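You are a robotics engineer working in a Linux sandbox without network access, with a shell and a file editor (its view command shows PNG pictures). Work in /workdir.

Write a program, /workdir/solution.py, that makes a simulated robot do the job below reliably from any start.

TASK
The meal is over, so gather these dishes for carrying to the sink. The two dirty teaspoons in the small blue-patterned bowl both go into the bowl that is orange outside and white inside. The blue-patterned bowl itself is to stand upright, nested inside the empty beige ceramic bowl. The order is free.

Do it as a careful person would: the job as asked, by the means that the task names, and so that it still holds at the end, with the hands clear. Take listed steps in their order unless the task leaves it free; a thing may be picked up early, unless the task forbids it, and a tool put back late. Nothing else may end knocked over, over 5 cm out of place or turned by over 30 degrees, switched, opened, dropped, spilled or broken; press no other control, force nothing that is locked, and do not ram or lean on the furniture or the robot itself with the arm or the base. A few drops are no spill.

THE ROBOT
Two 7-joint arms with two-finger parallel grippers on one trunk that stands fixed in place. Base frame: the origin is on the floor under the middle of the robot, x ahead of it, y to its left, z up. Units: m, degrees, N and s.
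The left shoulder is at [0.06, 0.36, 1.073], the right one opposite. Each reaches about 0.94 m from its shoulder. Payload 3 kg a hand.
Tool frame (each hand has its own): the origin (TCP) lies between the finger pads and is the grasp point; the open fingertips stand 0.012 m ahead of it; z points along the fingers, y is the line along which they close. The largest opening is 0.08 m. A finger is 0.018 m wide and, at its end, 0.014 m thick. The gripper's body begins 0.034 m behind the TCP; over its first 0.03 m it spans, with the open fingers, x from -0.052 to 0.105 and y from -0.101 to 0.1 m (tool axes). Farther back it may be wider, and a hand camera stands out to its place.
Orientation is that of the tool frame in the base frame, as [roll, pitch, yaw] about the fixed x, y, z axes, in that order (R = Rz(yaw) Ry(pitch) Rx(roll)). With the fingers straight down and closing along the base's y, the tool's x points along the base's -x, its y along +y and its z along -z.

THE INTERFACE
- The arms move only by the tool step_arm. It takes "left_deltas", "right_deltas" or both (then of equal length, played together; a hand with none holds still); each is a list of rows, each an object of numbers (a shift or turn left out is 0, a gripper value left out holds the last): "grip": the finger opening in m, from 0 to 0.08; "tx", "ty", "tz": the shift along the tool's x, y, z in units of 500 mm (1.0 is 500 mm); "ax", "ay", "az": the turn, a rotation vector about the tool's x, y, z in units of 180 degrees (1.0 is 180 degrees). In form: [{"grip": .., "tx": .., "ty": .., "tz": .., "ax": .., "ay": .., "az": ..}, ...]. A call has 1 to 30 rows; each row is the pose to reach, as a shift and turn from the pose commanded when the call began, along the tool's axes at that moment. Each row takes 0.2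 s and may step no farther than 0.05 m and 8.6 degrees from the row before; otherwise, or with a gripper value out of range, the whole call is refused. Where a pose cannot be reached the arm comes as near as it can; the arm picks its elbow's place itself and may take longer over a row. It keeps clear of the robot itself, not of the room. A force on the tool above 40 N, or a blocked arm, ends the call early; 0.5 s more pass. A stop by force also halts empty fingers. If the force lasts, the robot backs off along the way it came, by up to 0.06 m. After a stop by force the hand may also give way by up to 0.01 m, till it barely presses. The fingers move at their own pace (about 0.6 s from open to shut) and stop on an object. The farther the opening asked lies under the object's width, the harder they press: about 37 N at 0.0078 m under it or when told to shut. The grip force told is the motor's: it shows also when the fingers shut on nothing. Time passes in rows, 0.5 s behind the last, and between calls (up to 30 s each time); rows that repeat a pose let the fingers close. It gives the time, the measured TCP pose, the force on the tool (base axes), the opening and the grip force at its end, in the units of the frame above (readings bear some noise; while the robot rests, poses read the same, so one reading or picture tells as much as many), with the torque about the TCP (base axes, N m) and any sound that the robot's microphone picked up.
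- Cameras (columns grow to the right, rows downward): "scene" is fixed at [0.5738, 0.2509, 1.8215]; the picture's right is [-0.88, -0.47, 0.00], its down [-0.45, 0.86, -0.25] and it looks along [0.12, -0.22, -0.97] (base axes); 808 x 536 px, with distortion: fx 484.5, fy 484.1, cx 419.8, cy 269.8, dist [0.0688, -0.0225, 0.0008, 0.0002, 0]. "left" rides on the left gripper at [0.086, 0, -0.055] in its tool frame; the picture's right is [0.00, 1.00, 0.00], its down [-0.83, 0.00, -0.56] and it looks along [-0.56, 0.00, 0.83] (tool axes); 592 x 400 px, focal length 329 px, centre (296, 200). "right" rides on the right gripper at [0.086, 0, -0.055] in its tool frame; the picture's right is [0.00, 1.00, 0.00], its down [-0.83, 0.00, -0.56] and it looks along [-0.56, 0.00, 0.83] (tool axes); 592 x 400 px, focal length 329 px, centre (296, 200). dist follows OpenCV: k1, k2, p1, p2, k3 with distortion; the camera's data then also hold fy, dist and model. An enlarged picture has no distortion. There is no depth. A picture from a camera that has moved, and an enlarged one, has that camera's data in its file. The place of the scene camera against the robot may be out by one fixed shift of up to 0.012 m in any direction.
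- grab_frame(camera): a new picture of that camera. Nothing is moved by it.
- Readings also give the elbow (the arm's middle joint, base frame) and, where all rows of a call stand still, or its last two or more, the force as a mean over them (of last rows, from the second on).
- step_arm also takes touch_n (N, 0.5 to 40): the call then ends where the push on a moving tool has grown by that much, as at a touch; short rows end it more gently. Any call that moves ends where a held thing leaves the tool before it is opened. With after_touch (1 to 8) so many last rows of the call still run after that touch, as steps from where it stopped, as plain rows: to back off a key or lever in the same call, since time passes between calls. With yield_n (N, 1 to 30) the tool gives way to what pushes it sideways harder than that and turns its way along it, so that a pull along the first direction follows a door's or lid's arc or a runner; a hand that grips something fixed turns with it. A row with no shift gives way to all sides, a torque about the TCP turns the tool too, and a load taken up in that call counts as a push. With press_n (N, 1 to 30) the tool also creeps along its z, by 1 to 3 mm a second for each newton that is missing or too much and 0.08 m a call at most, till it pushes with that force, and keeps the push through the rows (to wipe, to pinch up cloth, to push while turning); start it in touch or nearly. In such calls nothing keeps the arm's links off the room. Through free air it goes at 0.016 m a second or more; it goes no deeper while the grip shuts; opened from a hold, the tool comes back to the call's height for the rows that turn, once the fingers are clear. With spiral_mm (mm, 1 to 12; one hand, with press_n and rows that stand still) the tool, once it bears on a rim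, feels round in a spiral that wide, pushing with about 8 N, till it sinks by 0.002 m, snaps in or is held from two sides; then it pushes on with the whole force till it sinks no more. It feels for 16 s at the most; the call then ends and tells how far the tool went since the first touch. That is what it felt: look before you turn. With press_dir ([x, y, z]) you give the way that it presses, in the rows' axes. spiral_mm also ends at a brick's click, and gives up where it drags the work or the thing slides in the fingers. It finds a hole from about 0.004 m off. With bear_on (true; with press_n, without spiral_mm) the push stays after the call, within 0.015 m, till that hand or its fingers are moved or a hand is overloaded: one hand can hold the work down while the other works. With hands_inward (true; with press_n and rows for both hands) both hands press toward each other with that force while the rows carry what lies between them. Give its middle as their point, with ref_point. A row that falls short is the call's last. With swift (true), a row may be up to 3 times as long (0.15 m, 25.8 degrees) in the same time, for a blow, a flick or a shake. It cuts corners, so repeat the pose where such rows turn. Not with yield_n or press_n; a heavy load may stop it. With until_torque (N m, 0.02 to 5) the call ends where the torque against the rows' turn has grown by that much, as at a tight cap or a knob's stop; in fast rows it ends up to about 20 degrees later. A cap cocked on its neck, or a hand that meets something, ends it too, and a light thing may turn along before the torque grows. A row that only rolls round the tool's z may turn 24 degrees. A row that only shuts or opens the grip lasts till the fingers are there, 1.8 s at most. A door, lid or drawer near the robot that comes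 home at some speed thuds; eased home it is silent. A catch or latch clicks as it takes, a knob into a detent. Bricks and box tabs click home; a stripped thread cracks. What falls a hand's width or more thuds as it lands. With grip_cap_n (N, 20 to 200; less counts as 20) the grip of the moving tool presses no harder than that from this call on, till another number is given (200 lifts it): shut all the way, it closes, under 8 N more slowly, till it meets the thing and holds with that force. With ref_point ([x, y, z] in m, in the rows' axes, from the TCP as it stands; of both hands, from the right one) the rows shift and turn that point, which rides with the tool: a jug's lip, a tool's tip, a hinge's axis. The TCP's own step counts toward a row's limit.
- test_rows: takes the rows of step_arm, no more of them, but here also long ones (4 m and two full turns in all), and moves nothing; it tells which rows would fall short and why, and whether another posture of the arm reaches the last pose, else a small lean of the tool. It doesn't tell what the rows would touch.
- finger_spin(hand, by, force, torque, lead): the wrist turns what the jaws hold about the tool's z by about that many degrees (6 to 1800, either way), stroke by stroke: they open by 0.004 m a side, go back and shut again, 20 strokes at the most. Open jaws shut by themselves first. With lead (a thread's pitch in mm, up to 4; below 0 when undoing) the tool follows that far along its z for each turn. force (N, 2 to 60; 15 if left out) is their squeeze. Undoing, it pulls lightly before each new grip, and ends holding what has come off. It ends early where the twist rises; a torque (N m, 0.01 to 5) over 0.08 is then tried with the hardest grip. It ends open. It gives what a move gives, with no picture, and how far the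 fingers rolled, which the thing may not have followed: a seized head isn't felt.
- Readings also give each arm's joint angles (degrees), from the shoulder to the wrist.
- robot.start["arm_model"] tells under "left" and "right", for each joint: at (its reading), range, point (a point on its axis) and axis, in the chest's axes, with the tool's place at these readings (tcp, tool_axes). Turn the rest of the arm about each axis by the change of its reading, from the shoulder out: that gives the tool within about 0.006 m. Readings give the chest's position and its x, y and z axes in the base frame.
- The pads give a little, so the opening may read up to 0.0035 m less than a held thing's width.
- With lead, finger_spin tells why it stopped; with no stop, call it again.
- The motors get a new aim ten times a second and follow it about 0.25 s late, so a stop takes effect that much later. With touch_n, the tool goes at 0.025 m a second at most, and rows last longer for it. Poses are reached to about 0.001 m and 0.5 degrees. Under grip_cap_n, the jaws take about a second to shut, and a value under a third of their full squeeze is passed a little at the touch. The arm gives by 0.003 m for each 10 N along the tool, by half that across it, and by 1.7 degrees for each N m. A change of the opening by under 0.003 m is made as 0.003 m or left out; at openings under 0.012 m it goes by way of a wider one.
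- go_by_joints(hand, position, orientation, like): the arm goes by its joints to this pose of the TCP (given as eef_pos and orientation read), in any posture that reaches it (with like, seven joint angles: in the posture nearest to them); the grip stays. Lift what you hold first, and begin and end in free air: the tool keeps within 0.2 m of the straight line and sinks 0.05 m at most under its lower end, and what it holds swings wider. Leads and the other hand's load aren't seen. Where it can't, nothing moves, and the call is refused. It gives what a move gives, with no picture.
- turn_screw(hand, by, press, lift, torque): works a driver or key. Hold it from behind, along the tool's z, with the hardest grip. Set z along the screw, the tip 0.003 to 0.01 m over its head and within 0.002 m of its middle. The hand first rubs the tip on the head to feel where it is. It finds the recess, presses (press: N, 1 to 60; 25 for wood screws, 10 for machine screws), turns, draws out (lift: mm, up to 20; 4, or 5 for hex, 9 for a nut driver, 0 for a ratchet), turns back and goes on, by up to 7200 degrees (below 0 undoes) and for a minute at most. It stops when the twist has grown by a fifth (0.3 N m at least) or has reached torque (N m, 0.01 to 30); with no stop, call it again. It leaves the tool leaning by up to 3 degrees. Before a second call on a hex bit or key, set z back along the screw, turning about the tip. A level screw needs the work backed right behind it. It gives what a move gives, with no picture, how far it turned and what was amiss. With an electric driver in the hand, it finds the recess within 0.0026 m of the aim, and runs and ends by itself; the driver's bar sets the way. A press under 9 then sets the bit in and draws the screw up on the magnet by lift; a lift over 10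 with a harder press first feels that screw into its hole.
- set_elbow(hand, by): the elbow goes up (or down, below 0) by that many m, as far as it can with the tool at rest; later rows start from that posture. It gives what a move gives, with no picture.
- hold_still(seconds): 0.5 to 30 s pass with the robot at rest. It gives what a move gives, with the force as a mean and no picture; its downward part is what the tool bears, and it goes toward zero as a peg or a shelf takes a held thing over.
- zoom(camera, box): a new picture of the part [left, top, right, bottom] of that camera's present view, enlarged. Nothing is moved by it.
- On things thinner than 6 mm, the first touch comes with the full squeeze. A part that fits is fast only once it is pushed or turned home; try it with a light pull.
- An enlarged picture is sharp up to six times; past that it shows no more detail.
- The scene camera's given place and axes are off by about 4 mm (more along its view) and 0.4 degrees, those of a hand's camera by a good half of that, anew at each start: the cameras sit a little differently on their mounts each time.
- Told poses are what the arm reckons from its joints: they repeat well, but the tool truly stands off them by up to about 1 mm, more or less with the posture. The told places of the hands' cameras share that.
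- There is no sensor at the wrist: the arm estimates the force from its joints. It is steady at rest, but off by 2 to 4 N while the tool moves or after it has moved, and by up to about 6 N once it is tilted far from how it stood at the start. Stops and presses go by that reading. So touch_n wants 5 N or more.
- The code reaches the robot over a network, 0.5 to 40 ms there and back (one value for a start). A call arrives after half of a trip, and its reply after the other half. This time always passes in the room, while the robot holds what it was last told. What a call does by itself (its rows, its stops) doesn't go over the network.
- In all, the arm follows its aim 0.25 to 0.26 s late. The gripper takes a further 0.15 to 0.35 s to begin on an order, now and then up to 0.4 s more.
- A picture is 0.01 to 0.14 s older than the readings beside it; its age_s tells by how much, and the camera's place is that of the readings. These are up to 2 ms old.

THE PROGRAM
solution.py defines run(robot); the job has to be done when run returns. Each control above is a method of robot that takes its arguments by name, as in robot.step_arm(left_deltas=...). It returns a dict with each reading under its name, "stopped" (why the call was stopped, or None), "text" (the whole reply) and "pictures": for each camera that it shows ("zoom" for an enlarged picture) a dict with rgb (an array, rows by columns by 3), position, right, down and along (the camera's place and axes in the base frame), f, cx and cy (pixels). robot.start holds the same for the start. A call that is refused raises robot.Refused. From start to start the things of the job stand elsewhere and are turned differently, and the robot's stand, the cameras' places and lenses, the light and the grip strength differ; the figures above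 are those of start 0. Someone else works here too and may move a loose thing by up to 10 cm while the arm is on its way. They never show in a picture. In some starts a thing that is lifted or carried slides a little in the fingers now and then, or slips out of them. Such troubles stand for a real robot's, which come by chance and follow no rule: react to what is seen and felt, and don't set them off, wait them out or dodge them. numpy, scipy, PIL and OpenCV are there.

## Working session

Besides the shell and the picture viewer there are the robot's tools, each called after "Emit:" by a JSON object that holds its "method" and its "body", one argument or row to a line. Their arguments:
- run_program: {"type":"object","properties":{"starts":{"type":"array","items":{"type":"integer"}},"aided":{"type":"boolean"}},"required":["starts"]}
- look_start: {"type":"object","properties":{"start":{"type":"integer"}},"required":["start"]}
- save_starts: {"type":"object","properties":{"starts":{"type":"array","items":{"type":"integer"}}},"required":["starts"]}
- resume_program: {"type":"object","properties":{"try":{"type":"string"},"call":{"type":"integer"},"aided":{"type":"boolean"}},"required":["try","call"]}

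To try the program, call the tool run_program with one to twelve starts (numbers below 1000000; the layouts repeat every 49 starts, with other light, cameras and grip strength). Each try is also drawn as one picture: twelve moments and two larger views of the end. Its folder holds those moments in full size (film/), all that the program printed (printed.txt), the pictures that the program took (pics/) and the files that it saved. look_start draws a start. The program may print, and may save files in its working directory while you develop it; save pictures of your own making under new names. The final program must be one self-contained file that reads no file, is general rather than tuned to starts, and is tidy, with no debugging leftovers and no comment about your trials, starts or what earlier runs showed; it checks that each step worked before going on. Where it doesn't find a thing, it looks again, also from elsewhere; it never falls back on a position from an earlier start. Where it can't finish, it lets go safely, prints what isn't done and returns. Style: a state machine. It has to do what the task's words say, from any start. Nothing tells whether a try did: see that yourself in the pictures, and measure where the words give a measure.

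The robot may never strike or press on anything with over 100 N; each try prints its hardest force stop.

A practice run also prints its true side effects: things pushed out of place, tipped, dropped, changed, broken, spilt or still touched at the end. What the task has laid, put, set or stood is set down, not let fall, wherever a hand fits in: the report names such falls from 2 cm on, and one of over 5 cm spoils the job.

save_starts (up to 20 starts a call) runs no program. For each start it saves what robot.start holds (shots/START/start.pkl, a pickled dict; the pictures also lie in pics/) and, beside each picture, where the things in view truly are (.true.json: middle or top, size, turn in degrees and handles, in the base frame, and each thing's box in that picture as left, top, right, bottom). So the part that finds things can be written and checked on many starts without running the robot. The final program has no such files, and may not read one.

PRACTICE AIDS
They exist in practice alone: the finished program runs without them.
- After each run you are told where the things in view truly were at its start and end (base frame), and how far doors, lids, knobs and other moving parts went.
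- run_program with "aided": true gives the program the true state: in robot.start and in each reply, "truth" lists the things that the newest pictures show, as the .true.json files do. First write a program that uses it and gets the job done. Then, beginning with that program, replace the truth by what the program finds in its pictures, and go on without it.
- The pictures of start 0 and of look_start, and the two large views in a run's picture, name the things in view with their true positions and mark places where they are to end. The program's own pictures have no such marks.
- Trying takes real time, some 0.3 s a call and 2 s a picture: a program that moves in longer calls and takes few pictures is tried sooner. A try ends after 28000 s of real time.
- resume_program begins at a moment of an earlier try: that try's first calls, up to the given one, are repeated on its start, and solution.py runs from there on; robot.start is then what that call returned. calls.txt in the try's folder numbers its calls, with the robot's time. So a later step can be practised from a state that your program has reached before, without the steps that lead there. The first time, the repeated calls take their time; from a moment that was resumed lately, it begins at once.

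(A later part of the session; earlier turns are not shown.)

View /workdir/dev/v.png

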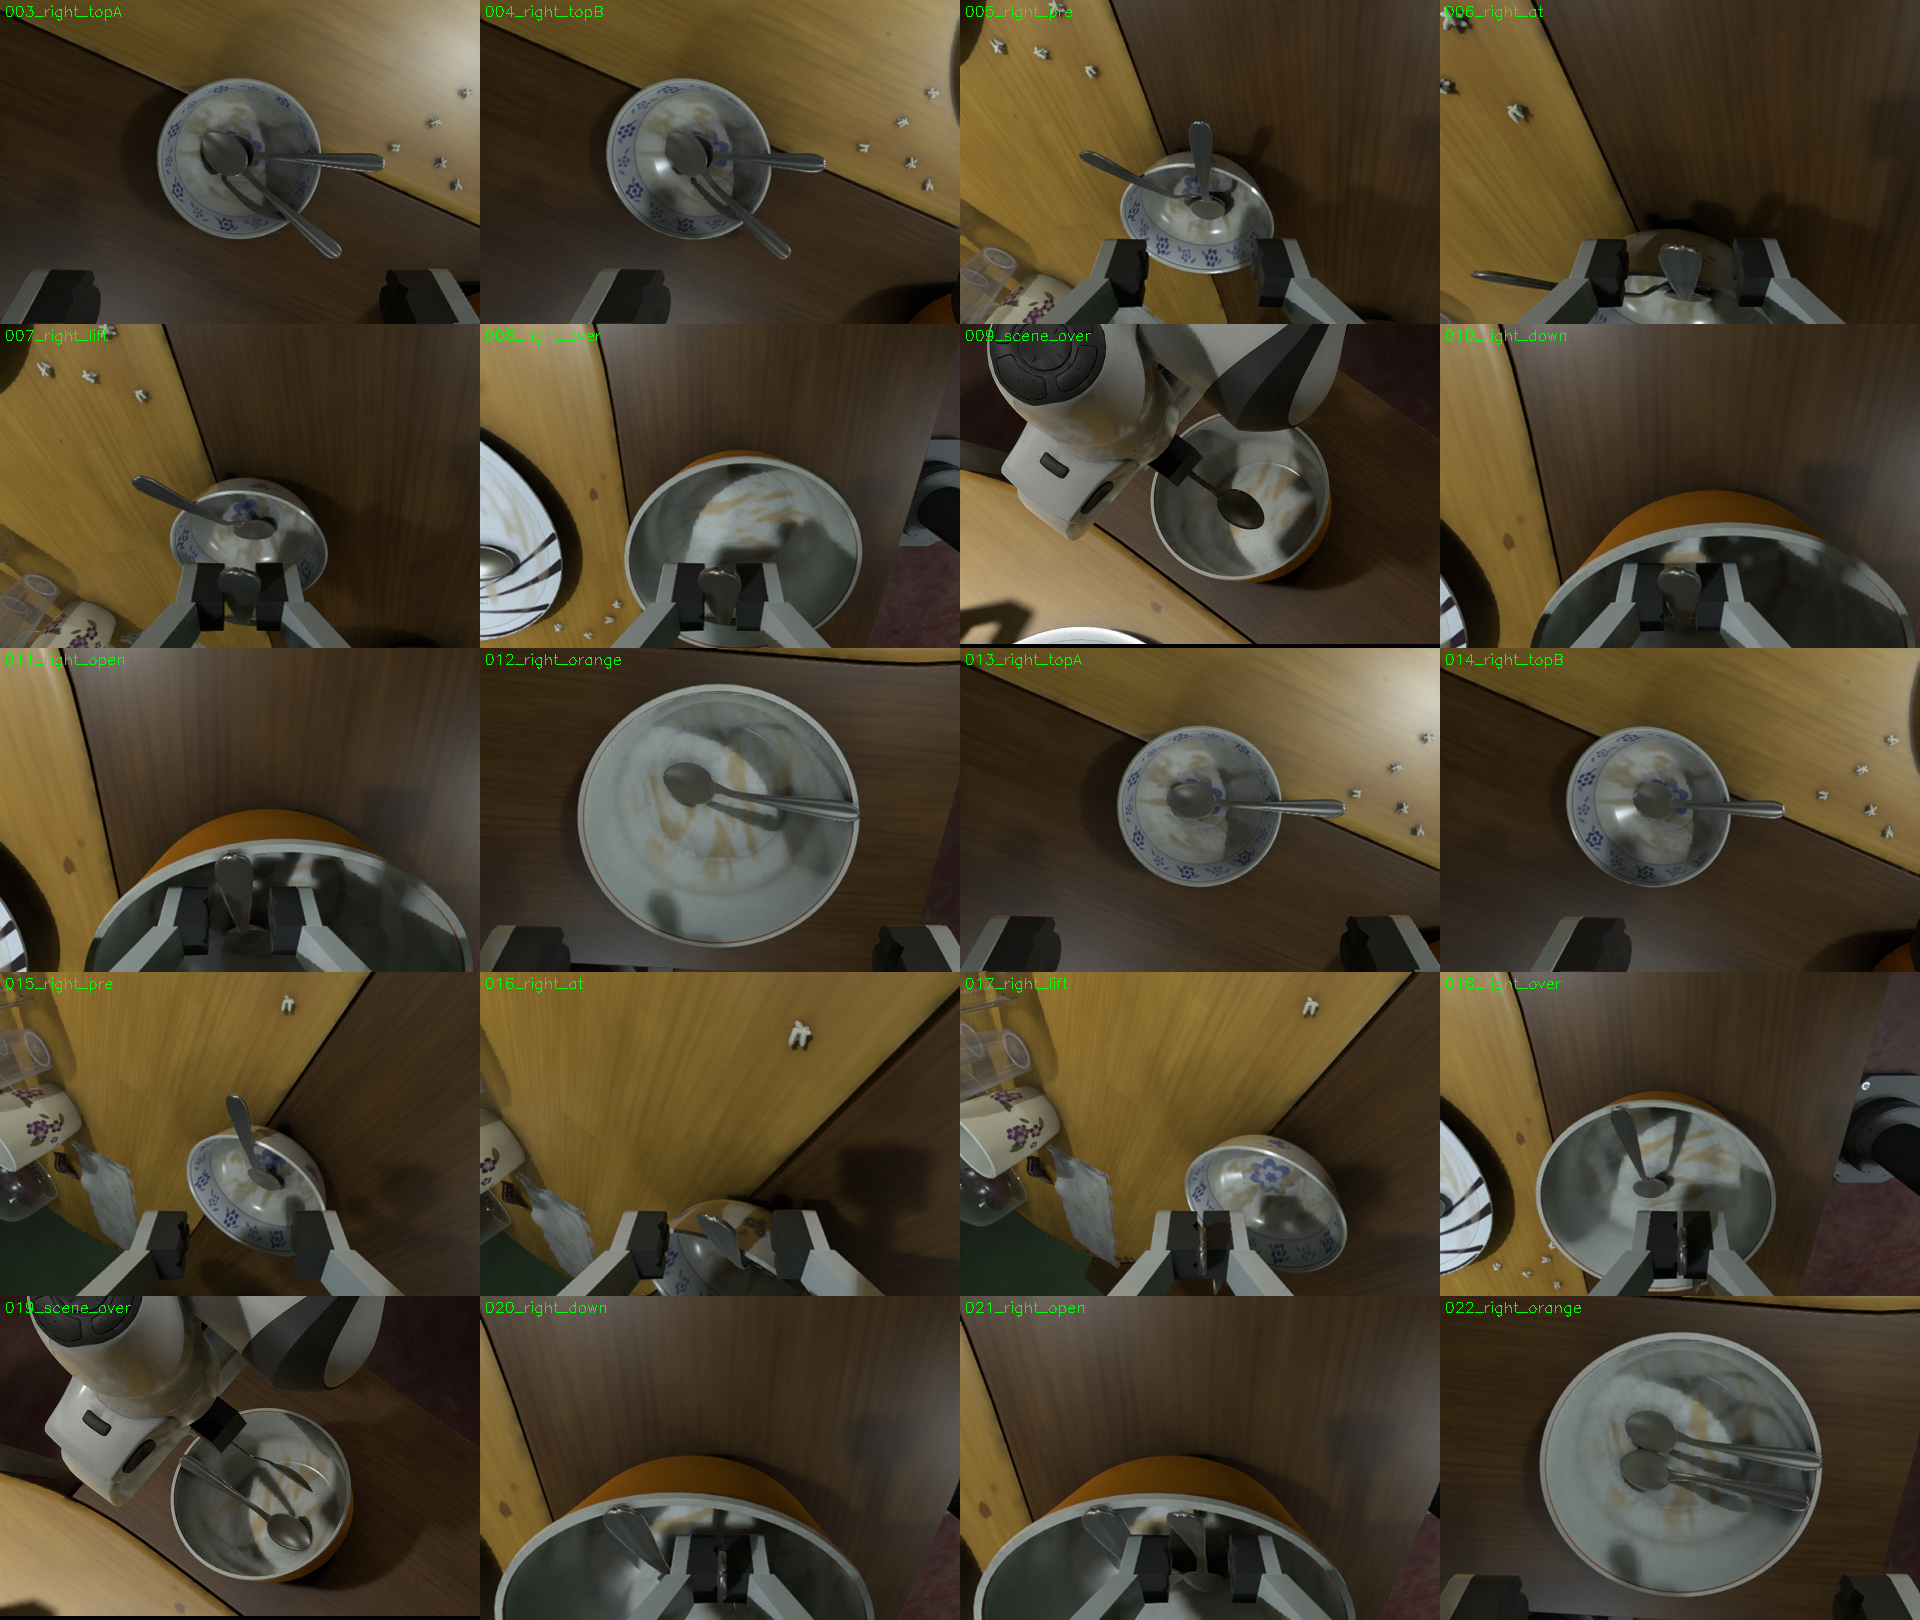

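Emit:
{"method": "run_program", "body": {
  "starts": [1,3,4,5,6,7,8,9,10,11,12,13],
  "aided": true
}}

```text
start 1: the program ran to its end; ended at 103 s after 85 calls; force stops 0; side effects: none; picture: runs/006_start1/film.png
truly, at the start (base frame, m): dirty teaspoon middle [0.816, -0.092, 0.79], turned -64.0 degrees; orange bowl middle [0.746, -0.27, 0.788], turned -174.0 degrees; dirty teaspoon middle [0.785, -0.091, 0.79], turned -104.0 degrees; blue pattern bowl middle [0.8, -0.06, 0.776], turned -90.0 degrees; cream bowl middle [0.633, 0.215, 0.776], turned 9.0 degrees
truly, at the end (base frame, m): dirty teaspoon middle [0.729, -0.295, 0.793], turned -89.0 degrees; orange bowl middle [0.748, -0.273, 0.788], turned -172.0 degrees; dirty teaspoon middle [0.763, -0.292, 0.792], turned -90.0 degrees; blue pattern bowl middle [0.629, 0.215, 0.783], turned -94.0 degrees; cream bowl middle [0.628, 0.218, 0.776], turned 10.0 degrees
1, 0.212, 0.841] 4 t 85.1
   look 31 left over [([0.729, -0.295, 0.793], -89.0, 33), ([0.763, -0.292, 0.792], -90.0, 32)]
   look 32 scene over [([0.729, -0.295, 0.793], -89.0, 33), ([0.763, -0.292, 0.792], -90.0, 32)]
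left [0.5862 0.2423 0.8241] err 0.0010 0.2 [42.4, 25.0, -24.9, 133.3, 49.9, 16.3, -146.2] F [1.1, 0.0, -2.1] w 0.0028 t 86.7 []
   STOP stopped in row 6 (left hand): the force on the tool changed by as much as was asked; the commanded pose now lies on the row's line, as far along as the tool got | t: 88.5 ; left_eef_pos: [0.5854, 0.2417, 0.8096] ; left_orientation: [166.7, 0.2, 60.4] ; left_ft_force: [0.8, -2.8, -0.3] ; left_moment: [0.34, 0.03, 0.04] ; left_gripper_width: 0.0028 ; left_grasp_force: 27.5 ; left_joint angles: [39.8, 26.9, -21.7, 132.5, 53.0, 14.7, -149.0] ; left_elbow: [0.2418, 0.2481, 1.3202
left [0.5854 0.2417 0.8096] err 0.0056 0.4 [39.8, 26.9, -21.7, 132.5, 53.0, 14.7, -149.0] F [0.8, -2.8, -0.3] w 0.0028 t 88.5 ["stopped in row 6 (left hand): the force on the tool changed by as much as was asked; the commanded pose now lies on the row's line, as far along as the tool got"]
   MOVED blue [0.632, 0.212, 0.785] 3 t 88.5
   look 33 left down [([0.729, -0.295, 0.793], -89.0, 33), ([0.763, -0.292, 0.792], -90.0, 32)]
grip 0.0133 0.0 [2.7, -3.2, 1.2] None 89.6
   look 34 left open [([0.729, -0.295, 0.793], -89.0, 33), ([0.763, -0.292, 0.792], -90.0, 32)]
left [0.5712 0.2497 0.8773] err 0.0013 0.1 [49.2, 14.8, -33.7, 139.3, 35.4, 18.7, -135.2] F [0.7, -1.3, -1.5] w 0.0136 t 91.4 []
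   look 35 left up [([0.729, -0.295, 0.793], -89.0, 33), ([0.763, -0.292, 0.792], -90.0, 32)]
left [0.6467 0.213  0.9564] err 0.0004 0.4 [42.3, 14.1, -28.1, 125.5, 13.5, 27.4, -189.1] F [1.6, -0.7, 0.9] w 0.0136 t 94.9 []
   look 36 left cream [([0.729, -0.295, 0.793], -89.0, 33), ([0.763, -0.292, 0.792], -90.0, 32)]
left [0.6013 0.2219 0.9618] err 0.0005 0.1 [42.2, 5.3, -25.2, 143.3, 16.6, 2.2, -193.0] F [-1.6, -2.4, 0.1] w 0.0136 t 96.1 []
   look 37 left blue [([0.729, -0.295, 0.793], -89.0, 33), ([0.763, -0.292, 0.792], -90.0, 32)]
left [0.3609 0.4496 1.0806] err 0.0012 0.3 [-9.6, -44.3, -6.1, 156.4, -4.9, 67.9, -12.0] F [-0.6, -2.9, -0.7] w 0.0798 t 102.8 []
   look 38 scene all [([0.729, -0.295, 0.793], -89.0, 33), ([0.763, -0.292, 0.792], -90.0, 32)]
   look 39 scene cream [([0.729, -0.295, 0.793], -89.0, 33), ([0.763, -0.292, 0.792], -90.0, 32)]
   look 40 scene orange [([0.729, -0.295, 0.793], -89.0, 33), ([0.763, -0.292, 0.792], -90.0, 32)]

start 3: the program ran to its end; ended at 108 s after 85 calls; force stops 0; side effects: none; picture: runs/006_start3/film.png
truly, at the start (base frame, m): dirty teaspoon middle [0.766, -0.142, 0.79], turned -64.0 degrees; orange bowl middle [0.657, -0.423, 0.788], turned 51.0 degrees; dirty teaspoon middle [0.735, -0.141, 0.79], turned -104.0 degrees; blue pattern bowl middle [0.75, -0.11, 0.776], turned -90.0 degrees; cream bowl middle [0.695, 0.067, 0.776], turned -33.0 degrees
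truly, at the end (base frame, m): dirty teaspoon middle [0.644, -0.446, 0.792], turned -90.0 degrees; orange bowl middle [0.658, -0.427, 0.788], turned 53.0 degrees; dirty teaspoon middle [0.675, -0.447, 0.793], turned -89.0 degrees; blue pattern bowl middle [0.691, 0.064, 0.783], turned -94.0 degrees; cream bowl middle [0.689, 0.067, 0.776], turned -33.0 degrees
.3, -71.6] F [0.8, -0.6, -3.4] w 0.035 t 82.4 []
grip 0.0035 36.2 [1.1, -0.2, 0.5] None 83.5
   look 29 left at [([0.644, -0.446, 0.792], -90.0, 32), ([0.675, -0.447, 0.793], -89.0, 32)]
left [ 0.6924 -0.1043  0.8658] err 0.0022 0.4 [62.4, 58.5, -36.8, 72.6, 31.7, 48.3, -71.9] F [0.3, 1.2, -2.3] w 0.0035 t 85.4 []
   MOVED blue [0.746, -0.112, 0.841] 4 t 85.4
   look 30 left lift [([0.644, -0.446, 0.792], -90.0, 32), ([0.675, -0.447, 0.793], -89.0, 32)]
left [0.6395 0.0718 0.8675] err 0.0012 0.2 [66.4, 37.0, -39.9, 113.1, 34.8, 29.7, -90.2] F [-1.7, 0.3, -1.8] w 0.0035 t 88.8 []
   MOVED blue [0.693, 0.064, 0.843] 4 t 88.8
   look 31 left over [([0.644, -0.446, 0.792], -90.0, 32), ([0.675, -0.447, 0.793], -89.0, 32)]
   look 32 scene over [([0.644, -0.446, 0.792], -90.0, 32), ([0.675, -0.447, 0.793], -89.0, 32)]
left [0.6405 0.0723 0.8248] err 0.0009 0.1 [63.3, 41.7, -35.8, 111.6, 39.2, 26.2, -93.0] F [-0.5, -0.7, -0.8] w 0.0035 t 90.3 []
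left [0.6415 0.0722 0.8071] err 0.0033 1.0 [61.1, 43.3, -33.0, 111.3, 41.2, 22.9, -94.6] F [-1.1, -0.1, 3.8] w 0.0035 t 92.1 []
   MOVED blue [0.696, 0.064, 0.784] 2 t 92.1
   look 33 left down [([0.644, -0.446, 0.792], -90.0, 32), ([0.675, -0.447, 0.793], -89.0, 32)]
grip 0.014 0.0 [1.3, -0.3, 1.3] None 93.8
   MOVED cream [0.69, 0.067, 0.776] 0 t 93.8
   look 34 left open [([0.644, -0.446, 0.792], -90.0, 32), ([0.675, -0.447, 0.793], -89.0, 32)]
left [0.6247 0.074  0.8715] err 0.0043 1.2 [67.8, 34.3, -40.1, 116.6, 33.4, 27.9, -89.2] F [-1.1, 0.3, -2.5] w 0.0145 t 95.6 []
   look 35 left up [([0.644, -0.446, 0.792], -90.0, 32), ([0.675, -0.447, 0.793], -89.0, 32)]
left [0.7066 0.0596 0.9563] err 0.0007 0.3 [42.0, 30.1, -19.1, 100.0, 15.4, 37.0, -189.8] F [-0.1, -0.3, -2.1] w 0.0145 t 99.5 []
   look 36 left cream [([0.644, -0.446, 0.792], -90.0, 32), ([0.675, -0.447, 0.793], -89.0, 32)]
left [0.6651 0.075  0.963 ] err 0.0014 0.2 [42.0, 20.3, -15.4, 120.7, 19.5, 10.2, -194.7] F [-1.0, 2.2, -0.1] w 0.0145 t 100.8 []
   look 37 left blue [([0.644, -0.446, 0.792], -90.0, 32), ([0.675, -0.447, 0.793], -89.0, 32)]
left [0.3601 0.4507 1.0803] err 0.0008 0.1 [0.4, -45.7, -15.4, 156.3, -11.7, 68.9, -6.1] F [-1.8, 0.7, -0.2] w 0.08 t 107.9 []
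   look 38 scene all [([0.644, -0.446, 0.792], -90.0, 32), ([0.675, -0.447, 0.793], -89.0, 32)]
   look 39 scene cream [([0.644, -0.446, 0.792], -90.0, 32), ([0.675, -0.447, 0.793], -89.0, 32)]
   look 40 scene orange [([0.644, -0.446, 0.792], -90.0, 32), ([0.675, -0.447, 0.793], -89.0, 32)]

start 4: the program ran to its end; ended at 103 s after 85 calls; force stops 0; side effects: none; picture: runs/006_start4/film.png
truly, at the start (base frame, m): dirty teaspoon middle [0.766, -0.142, 0.79], turned -64.0 degrees; orange bowl middle [0.615, -0.374, 0.788], turned 99.0 degrees; dirty teaspoon middle [0.735, -0.141, 0.79], turned -104.0 degrees; blue pattern bowl middle [0.75, -0.11, 0.776], turned -90.0 degrees; cream bowl middle [0.652, 0.202, 0.776], turned -52.0 degrees
truly, at the end (base frame, m): dirty teaspoon middle [0.599, -0.399, 0.793], turned -90.0 degrees; orange bowl middle [0.615, -0.378, 0.788], turned 99.0 degrees; dirty teaspoon middle [0.632, -0.398, 0.793], turned -91.0 degrees; blue pattern bowl middle [0.649, 0.203, 0.783], turned -91.0 degrees; cream bowl middle [0.648, 0.206, 0.776], turned -51.0 degrees
 over [([0.599, -0.399, 0.793], -90.0, 32), ([0.632, -0.398, 0.793], -91.0, 33)]
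   look 32 scene over [([0.599, -0.399, 0.793], -90.0, 32), ([0.632, -0.398, 0.793], -91.0, 33)]
left [0.6066 0.2327 0.8235] err 0.0006 0.5 [47.1, 29.0, -30.3, 128.1, 53.5, 21.6, -151.8] F [0.3, 0.5, -0.5] w 0.0043 t 88.6 []
   STOP stopped in row 5 (left hand): the force on the tool changed by as much as was asked; the commanded pose now lies on the row's line, as far along as the tool got | t: 90.3 ; left_eef_pos: [0.6071, 0.2325, 0.8097] ; left_orientation: [166.5, 0.0, 55.5] ; left_ft_force: [-0.1, -0.1, -1.3] ; left_moment: [0.03, -0.05, -0.07] ; left_gripper_width: 0.0043 ; left_grasp_force: 36.1 ; left_joint angles: [44.7, 30.6, -27.3, 127.5, 56.5, 19.6, -155.2] ; left_elbow: [0.2461, 0.23, 1.307
left [0.6071 0.2325 0.8097] err 0.0057 0.6 [44.7, 30.6, -27.3, 127.5, 56.5, 19.6, -155.2] F [-0.1, -0.1, -1.3] w 0.0043 t 90.3 ["stopped in row 5 (left hand): the force on the tool changed by as much as was asked; the commanded pose now lies on the row's line, as far along as the tool got"]
   MOVED blue [0.652, 0.2, 0.785] 3 t 90.3
   look 33 left down [([0.599, -0.399, 0.793], -90.0, 32), ([0.632, -0.398, 0.793], -91.0, 33)]
grip 0.014 0.1 [0.5, -1.1, 1.7] None 91.2
   MOVED cream [0.649, 0.205, 0.776] 1 t 91.2
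   look 34 left open [([0.599, -0.399, 0.793], -90.0, 32), ([0.632, -0.398, 0.793], -91.0, 33)]
left [0.5932 0.2407 0.8778] err 0.0016 0.0 [52.4, 19.1, -37.2, 133.9, 41.3, 23.1, -143.8] F [0.3, 0.2, -1.4] w 0.0144 t 92.9 []
   look 35 left up [([0.599, -0.399, 0.793], -90.0, 32), ([0.632, -0.398, 0.793], -91.0, 33)]
left [0.6669 0.2009 0.9568] err 0.0007 0.2 [48.1, 18.8, -33.8, 120.2, 19.1, 30.3, -193.0] F [-0.7, 0.5, -0.1] w 0.0144 t 95.4 []
   look 36 left cream [([0.599, -0.399, 0.793], -90.0, 32), ([0.632, -0.398, 0.793], -91.0, 33)]
left [0.6217 0.2109 0.9616] err 0.0008 0.2 [47.0, 9.2, -28.5, 138.3, 25.8, 4.1, -200.0] F [-0.5, 0.2, 1.0] w 0.0144 t 96.7 []
   look 37 left blue [([0.599, -0.399, 0.793], -90.0, 32), ([0.632, -0.398, 0.793], -91.0, 33)]
left [0.3607 0.4501 1.0799] err 0.0007 0.2 [-4.3, -44.8, -11.1, 156.3, -8.3, 68.2, -9.1] F [0.1, 0.7, -0.9] w 0.0799 t 103.3 []
   look 38 scene all [([0.599, -0.399, 0.793], -90.0, 32), ([0.632, -0.398, 0.793], -91.0, 33)]
   look 39 scene cream [([0.599, -0.399, 0.793], -90.0, 32), ([0.632, -0.398, 0.793], -91.0, 33)]
   look 40 scene orange [([0.599, -0.399, 0.793], -90.0, 32), ([0.632, -0.398, 0.793], -91.0, 33)]

start 5: the program crashed; ended at 62 s after 49 calls; force stops 1, the hardest at 40 N; side effects: bowl orange tipped; bowl orange on the floor; used teaspoon on the floor; bowl orange was pushed out of place; bowl orange was dropped, not set down; picture: runs/006_start5/film.png
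truly, at the start (base frame, m): dirty teaspoon middle [0.816, -0.092, 0.79], turned -64.0 degrees; orange bowl middle [0.662, -0.42, 0.788], turned 174.0 degrees; dirty teaspoon middle [0.785, -0.091, 0.79], turned -104.0 degrees; blue pattern bowl middle [0.8, -0.06, 0.776], turned -90.0 degrees; cream bowl middle [0.678, 0.241, 0.776], turned -12.0 degrees
truly, at the end (base frame, m): dirty teaspoon middle [0.816, -0.092, 0.789], turned -64.0 degrees; orange bowl middle [0.564, -0.833, 0.038], turned -116.0 degrees; dirty teaspoon middle [0.59, -1.092, 0.005], turned 111.0 degrees; blue pattern bowl middle [0.8, -0.06, 0.776], turned -90.0 degrees; cream bowl middle [0.678, 0.241, 0.776], turned -12.0 degrees
4)]
   look 19 scene over [([0.816, -0.092, 0.789], -64.0, 27), ([0.547, -0.869, 0.878], -90.0, 24)]
right [ 0.5476 -0.8894  0.8309] err 0.0009 0.3 [-7.7, 52.9, -40.5, 102.3, 13.8, 15.3, -132.9] F [1.3, -0.3, -0.3] w 0.0077 t 53.7 []
   look 20 right down [([0.816, -0.092, 0.789], -64.0, 27), ([0.547, -0.87, 0.805], -90.0, 24)]
grip 0.0218 0.2 [1.3, -0.2, -0.1] None 54.9
   look 21 right open [([0.816, -0.092, 0.789], -64.0, 27), ([0.57, -1.099, 0.014], 102.0, 83)]
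right [ 0.5472 -0.8893  0.9104] err 0.0005 0.1 [-3.2, 44.9, -46.1, 104.5, 11.9, 21.5, -134.6] F [1.4, -1.4, 0.7] w 0.0218 t 56.3 []
right [ 0.5661 -0.8611  0.4849] err 0.2674 19.3 [-42.5, 98.7, -4.7, 50.1, -19.6, 14.5, -141.5] F [0.3, 0.0, 0.8] w 0.0799 t 60.0 []
   look 22 right orange [([0.816, -0.092, 0.789], -64.0, 27), ([0.59, -1.092, 0.005], 111.0, 7)]
   STOP stopped in row 10 (right hand): the force on the tool passed its limit at 40 N (the readings are from after the stop); the commanded pose is now the measured one | t: 62.4 ; left_eef_pos: [0.3595, 0.4502, 1.0799] ; left_orientation: [180.0, 0.0, 180.0] ; left_ft_force: [0.0, 0.4, 2.4] ; left_moment: [0.02, -0.05, 0.02] ; left_gripper_width: 0.0801 ; left_grasp_force: 0.1 ; left_joint angles: [2.6, -46.3, -17.2, 156.3, -13.3, 69.2, -4.7] ; left_elbow: [-0.113, 0.3919, 1.3478] ; 
right [ 0.627  -0.6476  0.6217] err 0.7087 61.7 [-26.9, 62.0, -3.2, 100.5, -31.6, 3.9, -138.0] F [1.8, 0.5, 0.1] w 0.0799 t 62.4 ['stops so far: 1, the hardest at 40 N', 'stopped in row 10 (right hand): the force on the tool passed its limit at 40 N (the readings are from after the stop); the commanded pose is now the measured one']
Traceback (most recent call last):
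  File "solution.py", line 84, in run
    b.move(h,[view(h,P,0.27,22)],grip=0.08); b.look(h,'topA',P,0.24)
                                             ~~~~~~^^^^^^^^^^^^^^^^^
  File "solution.py", line 69, in look
    r=s.robot.zoom(camera=cam,box=[int(max(0,u[0]-k)),int(max(0,u[1]-k)),int(min(W,u[0]+k)),int(min(H,u[1]+k))]); c=r['pictures']['zoom']
Refused: 12951 is not a number from 0 to 592

start 6: the program ran to its end; ended at 104 s after 85 calls; force stops 0; side effects: none; picture: runs/006_start6/film.png
truly, at the start (base frame, m): dirty teaspoon middle [0.766, -0.092, 0.79], turned -64.0 degrees; orange bowl middle [0.712, -0.392, 0.788], turned -105.0 degrees; dirty teaspoon middle [0.735, -0.091, 0.79], turned -104.0 degrees; blue pattern bowl middle [0.75, -0.06, 0.776], turned -90.0 degrees; cream bowl middle [0.59, 0.326, 0.776], turned -23.0 degrees
truly, at the end (base frame, m): dirty teaspoon middle [0.697, -0.415, 0.793], turned -92.0 degrees; orange bowl middle [0.712, -0.395, 0.788], turned -106.0 degrees; dirty teaspoon middle [0.729, -0.415, 0.793], turned -90.0 degrees; blue pattern bowl middle [0.586, 0.326, 0.783], turned -93.0 degrees; cream bowl middle [0.585, 0.33, 0.776], turned -21.0 degrees
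ver [([0.697, -0.415, 0.793], -92.0, 32), ([0.729, -0.415, 0.793], -90.0, 33)]
   look 32 scene over [([0.697, -0.415, 0.793], -92.0, 32), ([0.729, -0.415, 0.793], -90.0, 33)]
left [0.5433 0.3554 0.8242] err 0.0009 0.3 [43.1, 21.3, -36.2, 141.2, 64.0, 18.9, -172.0] F [-0.9, 0.0, 1.4] w 0.0034 t 89.4 []
   STOP stopped in row 6 (left hand): the force on the tool changed by as much as was asked; the commanded pose now lies on the row's line, as far along as the tool got | t: 91.2 ; left_eef_pos: [0.543, 0.355, 0.8105] ; left_orientation: [166.8, -0.2, 58.6] ; left_ft_force: [-0.8, -0.2, 0.7] ; left_moment: [0.03, 0.18, -0.2] ; left_gripper_width: 0.0034 ; left_grasp_force: 37.7 ; left_joint angles: [40.7, 23.5, -33.3, 140.0, 68.2, 18.4, -175.6] ; left_elbow: [0.2329, 0.2709, 1.3349]
left [0.543  0.355  0.8105] err 0.0065 0.3 [40.7, 23.5, -33.3, 140.0, 68.2, 18.4, -175.6] F [-0.8, -0.2, 0.7] w 0.0034 t 91.2 ["stopped in row 6 (left hand): the force on the tool changed by as much as was asked; the commanded pose now lies on the row's line, as far along as the tool got"]
   MOVED blue [0.588, 0.324, 0.785] 3 t 91.2
   look 33 left down [([0.697, -0.415, 0.793], -92.0, 32), ([0.729, -0.415, 0.793], -90.0, 33)]
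grip 0.0141 0.1 [-2.0, -0.1, 3.4] None 92.3
   MOVED cream [0.586, 0.329, 0.776] 1 t 92.3
   look 34 left open [([0.697, -0.415, 0.793], -92.0, 32), ([0.729, -0.415, 0.793], -90.0, 33)]
left [0.5291 0.3623 0.8787] err 0.0009 0.0 [51.1, 8.3, -47.7, 148.2, 40.4, 18.5, -154.8] F [0.3, 0.7, 0.8] w 0.0144 t 94.1 []
   look 35 left up [([0.697, -0.415, 0.793], -92.0, 32), ([0.729, -0.415, 0.793], -90.0, 33)]
left [0.6042 0.3303 0.9565] err 0.0014 0.5 [53.7, 6.0, -49.8, 137.3, 10.8, 24.5, -187.9] F [-0.1, 1.2, 0.0] w 0.0144 t 96.4 []
   look 36 left cream [([0.697, -0.415, 0.793], -92.0, 32), ([0.729, -0.415, 0.793], -90.0, 33)]
left [0.559  0.3274 0.9622] err 0.0011 0.3 [43.1, -4.4, -45.2, 153.2, -30.0, -0.1, -156.7] F [-1.0, 1.1, 0.8] w 0.0144 t 97.6 []
   look 37 left blue [([0.697, -0.415, 0.793], -92.0, 32), ([0.729, -0.415, 0.793], -90.0, 33)]
left [0.3601 0.4499 1.0802] err 0.0002 0.1 [-8.0, -44.7, -7.7, 156.6, -5.9, 67.9, -11.3] F [-0.3, 0.5, 1.7] w 0.0802 t 104.1 []
   look 38 scene all [([0.697, -0.415, 0.793], -92.0, 32), ([0.729, -0.415, 0.793], -90.0, 33)]
   look 39 scene cream [([0.697, -0.415, 0.793], -92.0, 32), ([0.729, -0.415, 0.793], -90.0, 33)]
   look 40 scene orange [([0.697, -0.415, 0.793], -92.0, 32), ([0.729, -0.415, 0.793], -90.0, 33)]

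start 7: the program ran to its end; ended at 103 s after 85 calls; force stops 0; side effects: none; picture: runs/006_start7/film.png
truly, at the start (base frame, m): dirty teaspoon middle [0.816, -0.142, 0.79], turned -64.0 degrees; orange bowl middle [0.696, -0.429, 0.788], turned -161.0 degrees; dirty teaspoon middle [0.785, -0.141, 0.79], turned -104.0 degrees; blue pattern bowl middle [0.8, -0.11, 0.776], turned -90.0 degrees; cream bowl middle [0.629, 0.124, 0.776], turned -150.0 degrees
truly, at the end (base frame, m): dirty teaspoon middle [0.68, -0.453, 0.793], turned -90.0 degrees; orange bowl middle [0.695, -0.432, 0.788], turned -162.0 degrees; dirty teaspoon middle [0.713, -0.456, 0.794], turned -89.0 degrees; blue pattern bowl middle [0.626, 0.126, 0.783], turned -93.0 degrees; cream bowl middle [0.624, 0.128, 0.776], turned -149.0 degrees
 left over [([0.68, -0.453, 0.793], -90.0, 32), ([0.713, -0.456, 0.794], -89.0, 34)]
   look 32 scene over [([0.68, -0.453, 0.793], -90.0, 32), ([0.713, -0.456, 0.794], -89.0, 34)]
left [0.5831 0.1529 0.8235] err 0.0009 0.3 [61.9, 31.2, -35.8, 128.0, 56.6, 21.5, -142.4] F [0.3, -0.1, -0.7] w 0.0038 t 88.1 []
   STOP stopped in row 5 (left hand): the force on the tool changed by as much as was asked; the commanded pose now lies on the row's line, as far along as the tool got | t: 89.8 ; left_eef_pos: [0.5825, 0.154, 0.8101] ; left_orientation: [166.8, 0.1, 57.8] ; left_ft_force: [0.3, -0.3, 0.9] ; left_moment: [0.02, -0.02, -0.06] ; left_gripper_width: 0.0038 ; left_grasp_force: 39.6 ; left_joint angles: [59.6, 32.6, -33.0, 127.4, 59.1, 19.9, -144.7] ; left_elbow: [0.2141, 0.186, 1.302] ; 
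left [0.5825 0.154  0.8101] err 0.0061 0.3 [59.6, 32.6, -33.0, 127.4, 59.1, 19.9, -144.7] F [0.3, -0.3, 0.9] w 0.0038 t 89.8 ["stopped in row 5 (left hand): the force on the tool changed by as much as was asked; the commanded pose now lies on the row's line, as far along as the tool got"]
   MOVED blue [0.628, 0.123, 0.785] 3 t 89.8
   look 33 left down [([0.68, -0.453, 0.793], -90.0, 32), ([0.713, -0.456, 0.794], -89.0, 34)]
grip 0.0134 0.0 [1.9, 0.2, 1.5] None 90.7
   MOVED cream [0.626, 0.127, 0.776] 1 t 90.7
   look 34 left open [([0.68, -0.453, 0.793], -90.0, 32), ([0.713, -0.456, 0.794], -89.0, 34)]
left [0.569  0.1623 0.8785] err 0.0011 0.1 [70.4, 22.0, -45.8, 133.8, 44.7, 23.7, -134.1] F [-0.4, 0.5, -0.1] w 0.0138 t 92.4 []
   look 35 left up [([0.68, -0.453, 0.793], -90.0, 32), ([0.713, -0.456, 0.794], -89.0, 34)]
left [0.6415 0.1208 0.9565] err 0.0004 0.4 [59.9, 20.0, -38.0, 120.0, 22.6, 30.3, -195.5] F [0.2, 0.8, 0.4] w 0.0138 t 95.3 []
   look 36 left cream [([0.68, -0.453, 0.793], -90.0, 32), ([0.713, -0.456, 0.794], -89.0, 34)]
left [0.6003 0.1363 0.9625] err 0.0007 0.2 [59.0, 10.2, -32.5, 137.2, 29.9, 5.0, -203.1] F [-0.7, 0.1, -0.1] w 0.0138 t 96.6 []
   look 37 left blue [([0.68, -0.453, 0.793], -90.0, 32), ([0.713, -0.456, 0.794], -89.0, 34)]
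left [0.3594 0.4497 1.0806] err 0.0009 0.2 [-1.6, -45.5, -13.4, 156.4, -10.3, 68.8, -7.5] F [0.7, -0.1, 0.5] w 0.0797 t 103.4 []
   look 38 scene all [([0.68, -0.453, 0.793], -90.0, 32), ([0.713, -0.456, 0.794], -89.0, 34)]
   look 39 scene cream [([0.68, -0.453, 0.793], -90.0, 32), ([0.713, -0.456, 0.794], -89.0, 34)]
   look 40 scene orange [([0.68, -0.453, 0.793], -90.0, 32), ([0.713, -0.456, 0.794], -89.0, 34)]

start 8: the program ran to its end; ended at 132 s after 106 calls; force stops 0; side effects: bowl orange was pushed out of place; picture: runs/006_start8/film.png
truly, at the start (base frame, m): dirty teaspoon middle [0.866, -0.092, 0.79], turned -64.0 degrees; orange bowl middle [0.768, -0.358, 0.788], turned -40.0 degrees; dirty teaspoon middle [0.835, -0.091, 0.79], turned -104.0 degrees; blue pattern bowl middle [0.85, -0.06, 0.776], turned -90.0 degrees; cream bowl middle [0.799, 0.326, 0.776], turned 59.0 degrees
truly, at the end (base frame, m): dirty teaspoon middle [0.691, -0.543, 0.798], turned -84.0 degrees; orange bowl middle [0.68, -0.522, 0.788], turned -57.0 degrees; dirty teaspoon middle [0.664, -0.537, 0.792], turned -91.0 degrees; blue pattern bowl middle [0.799, 0.326, 0.783], turned -91.0 degrees; cream bowl middle [0.794, 0.33, 0.776], turned 60.0 degrees
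.801, 0.323, 0.846] 2 t 116.3
   look 41 left over [([0.691, -0.543, 0.798], -84.0, 92), ([0.664, -0.537, 0.792], -91.0, 31)]
   look 42 scene over [([0.691, -0.543, 0.798], -84.0, 92), ([0.664, -0.537, 0.792], -91.0, 31)]
left [0.7502 0.3517 0.8242] err 0.0003 0.6 [7.0, 39.3, -6.2, 104.9, 32.3, 22.3, -144.1] F [0.9, -0.4, -2.6] w 0.0027 t 117.9 []
   STOP stopped in row 6 (left hand): the force on the tool changed by as much as was asked; the commanded pose now lies on the row's line, as far along as the tool got | t: 119.8 ; left_eef_pos: [0.7508, 0.3513, 0.8077] ; left_orientation: [161.9, 0.1, 62.1] ; left_ft_force: [1.6, 0.8, -1.5] ; left_moment: [-0.11, 0.27, -0.1] ; left_gripper_width: 0.0027 ; left_grasp_force: 33.3 ; left_joint angles: [8.0, 41.5, -7.0, 103.7, 34.3, 21.8, -145.0] ; left_elbow: [0.3301, 0.3319, 1.255] ; 
left [0.7508 0.3513 0.8077] err 0.0038 0.2 [8.0, 41.5, -7.0, 103.7, 34.3, 21.8, -145.0] F [1.6, 0.8, -1.5] w 0.0027 t 119.8 ["stopped in row 6 (left hand): the force on the tool changed by as much as was asked; the commanded pose now lies on the row's line, as far along as the tool got"]
   MOVED blue [0.801, 0.323, 0.785] 2 t 119.8
   look 43 left down [([0.691, -0.543, 0.798], -84.0, 92), ([0.664, -0.537, 0.792], -91.0, 31)]
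grip 0.0134 0.0 [2.8, -1.0, -0.6] None 120.8
   look 44 left open [([0.691, -0.543, 0.798], -84.0, 92), ([0.664, -0.537, 0.792], -91.0, 31)]
left [0.7315 0.3617 0.8743] err 0.0005 0.1 [8.8, 31.1, -9.3, 110.5, 30.8, 25.5, -142.8] F [0.6, -0.2, -1.6] w 0.0138 t 122.5 []
   look 45 left up [([0.691, -0.543, 0.798], -84.0, 92), ([0.664, -0.537, 0.792], -91.0, 31)]
left [0.8141 0.3296 0.956 ] err 0.0010 0.3 [7.8, 36.2, -6.8, 87.9, 5.9, 41.4, -183.6] F [0.8, 0.4, -2.0] w 0.0138 t 125.0 []
   look 46 left cream [([0.691, -0.543, 0.798], -84.0, 92), ([0.664, -0.537, 0.792], -91.0, 31)]
left [0.7709 0.3268 0.962 ] err 0.0005 0.4 [8.0, 25.5, -5.0, 111.8, 7.1, 12.5, -185.0] F [1.0, 1.1, -1.5] w 0.0138 t 126.1 []
   look 47 left blue [([0.691, -0.543, 0.798], -84.0, 92), ([0.664, -0.537, 0.792], -91.0, 31)]
left [0.3594 0.4497 1.0799] err 0.0007 0.5 [-8.2, -44.7, -7.6, 156.6, -5.7, 68.0, -12.0] F [1.3, 0.7, -1.5] w 0.0796 t 132.4 []
   look 48 scene all [([0.691, -0.543, 0.798], -84.0, 92), ([0.664, -0.537, 0.792], -91.0, 31)]
   look 49 scene cream [([0.691, -0.543, 0.798], -84.0, 92), ([0.664, -0.537, 0.792], -91.0, 31)]
   look 50 scene orange [([0.691, -0.543, 0.798], -84.0, 92), ([0.664, -0.537, 0.792], -91.0, 31)]

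start 9: the program ran to its end; ended at 104 s after 85 calls; force stops 0; side effects: none; picture: runs/006_start9/film.png
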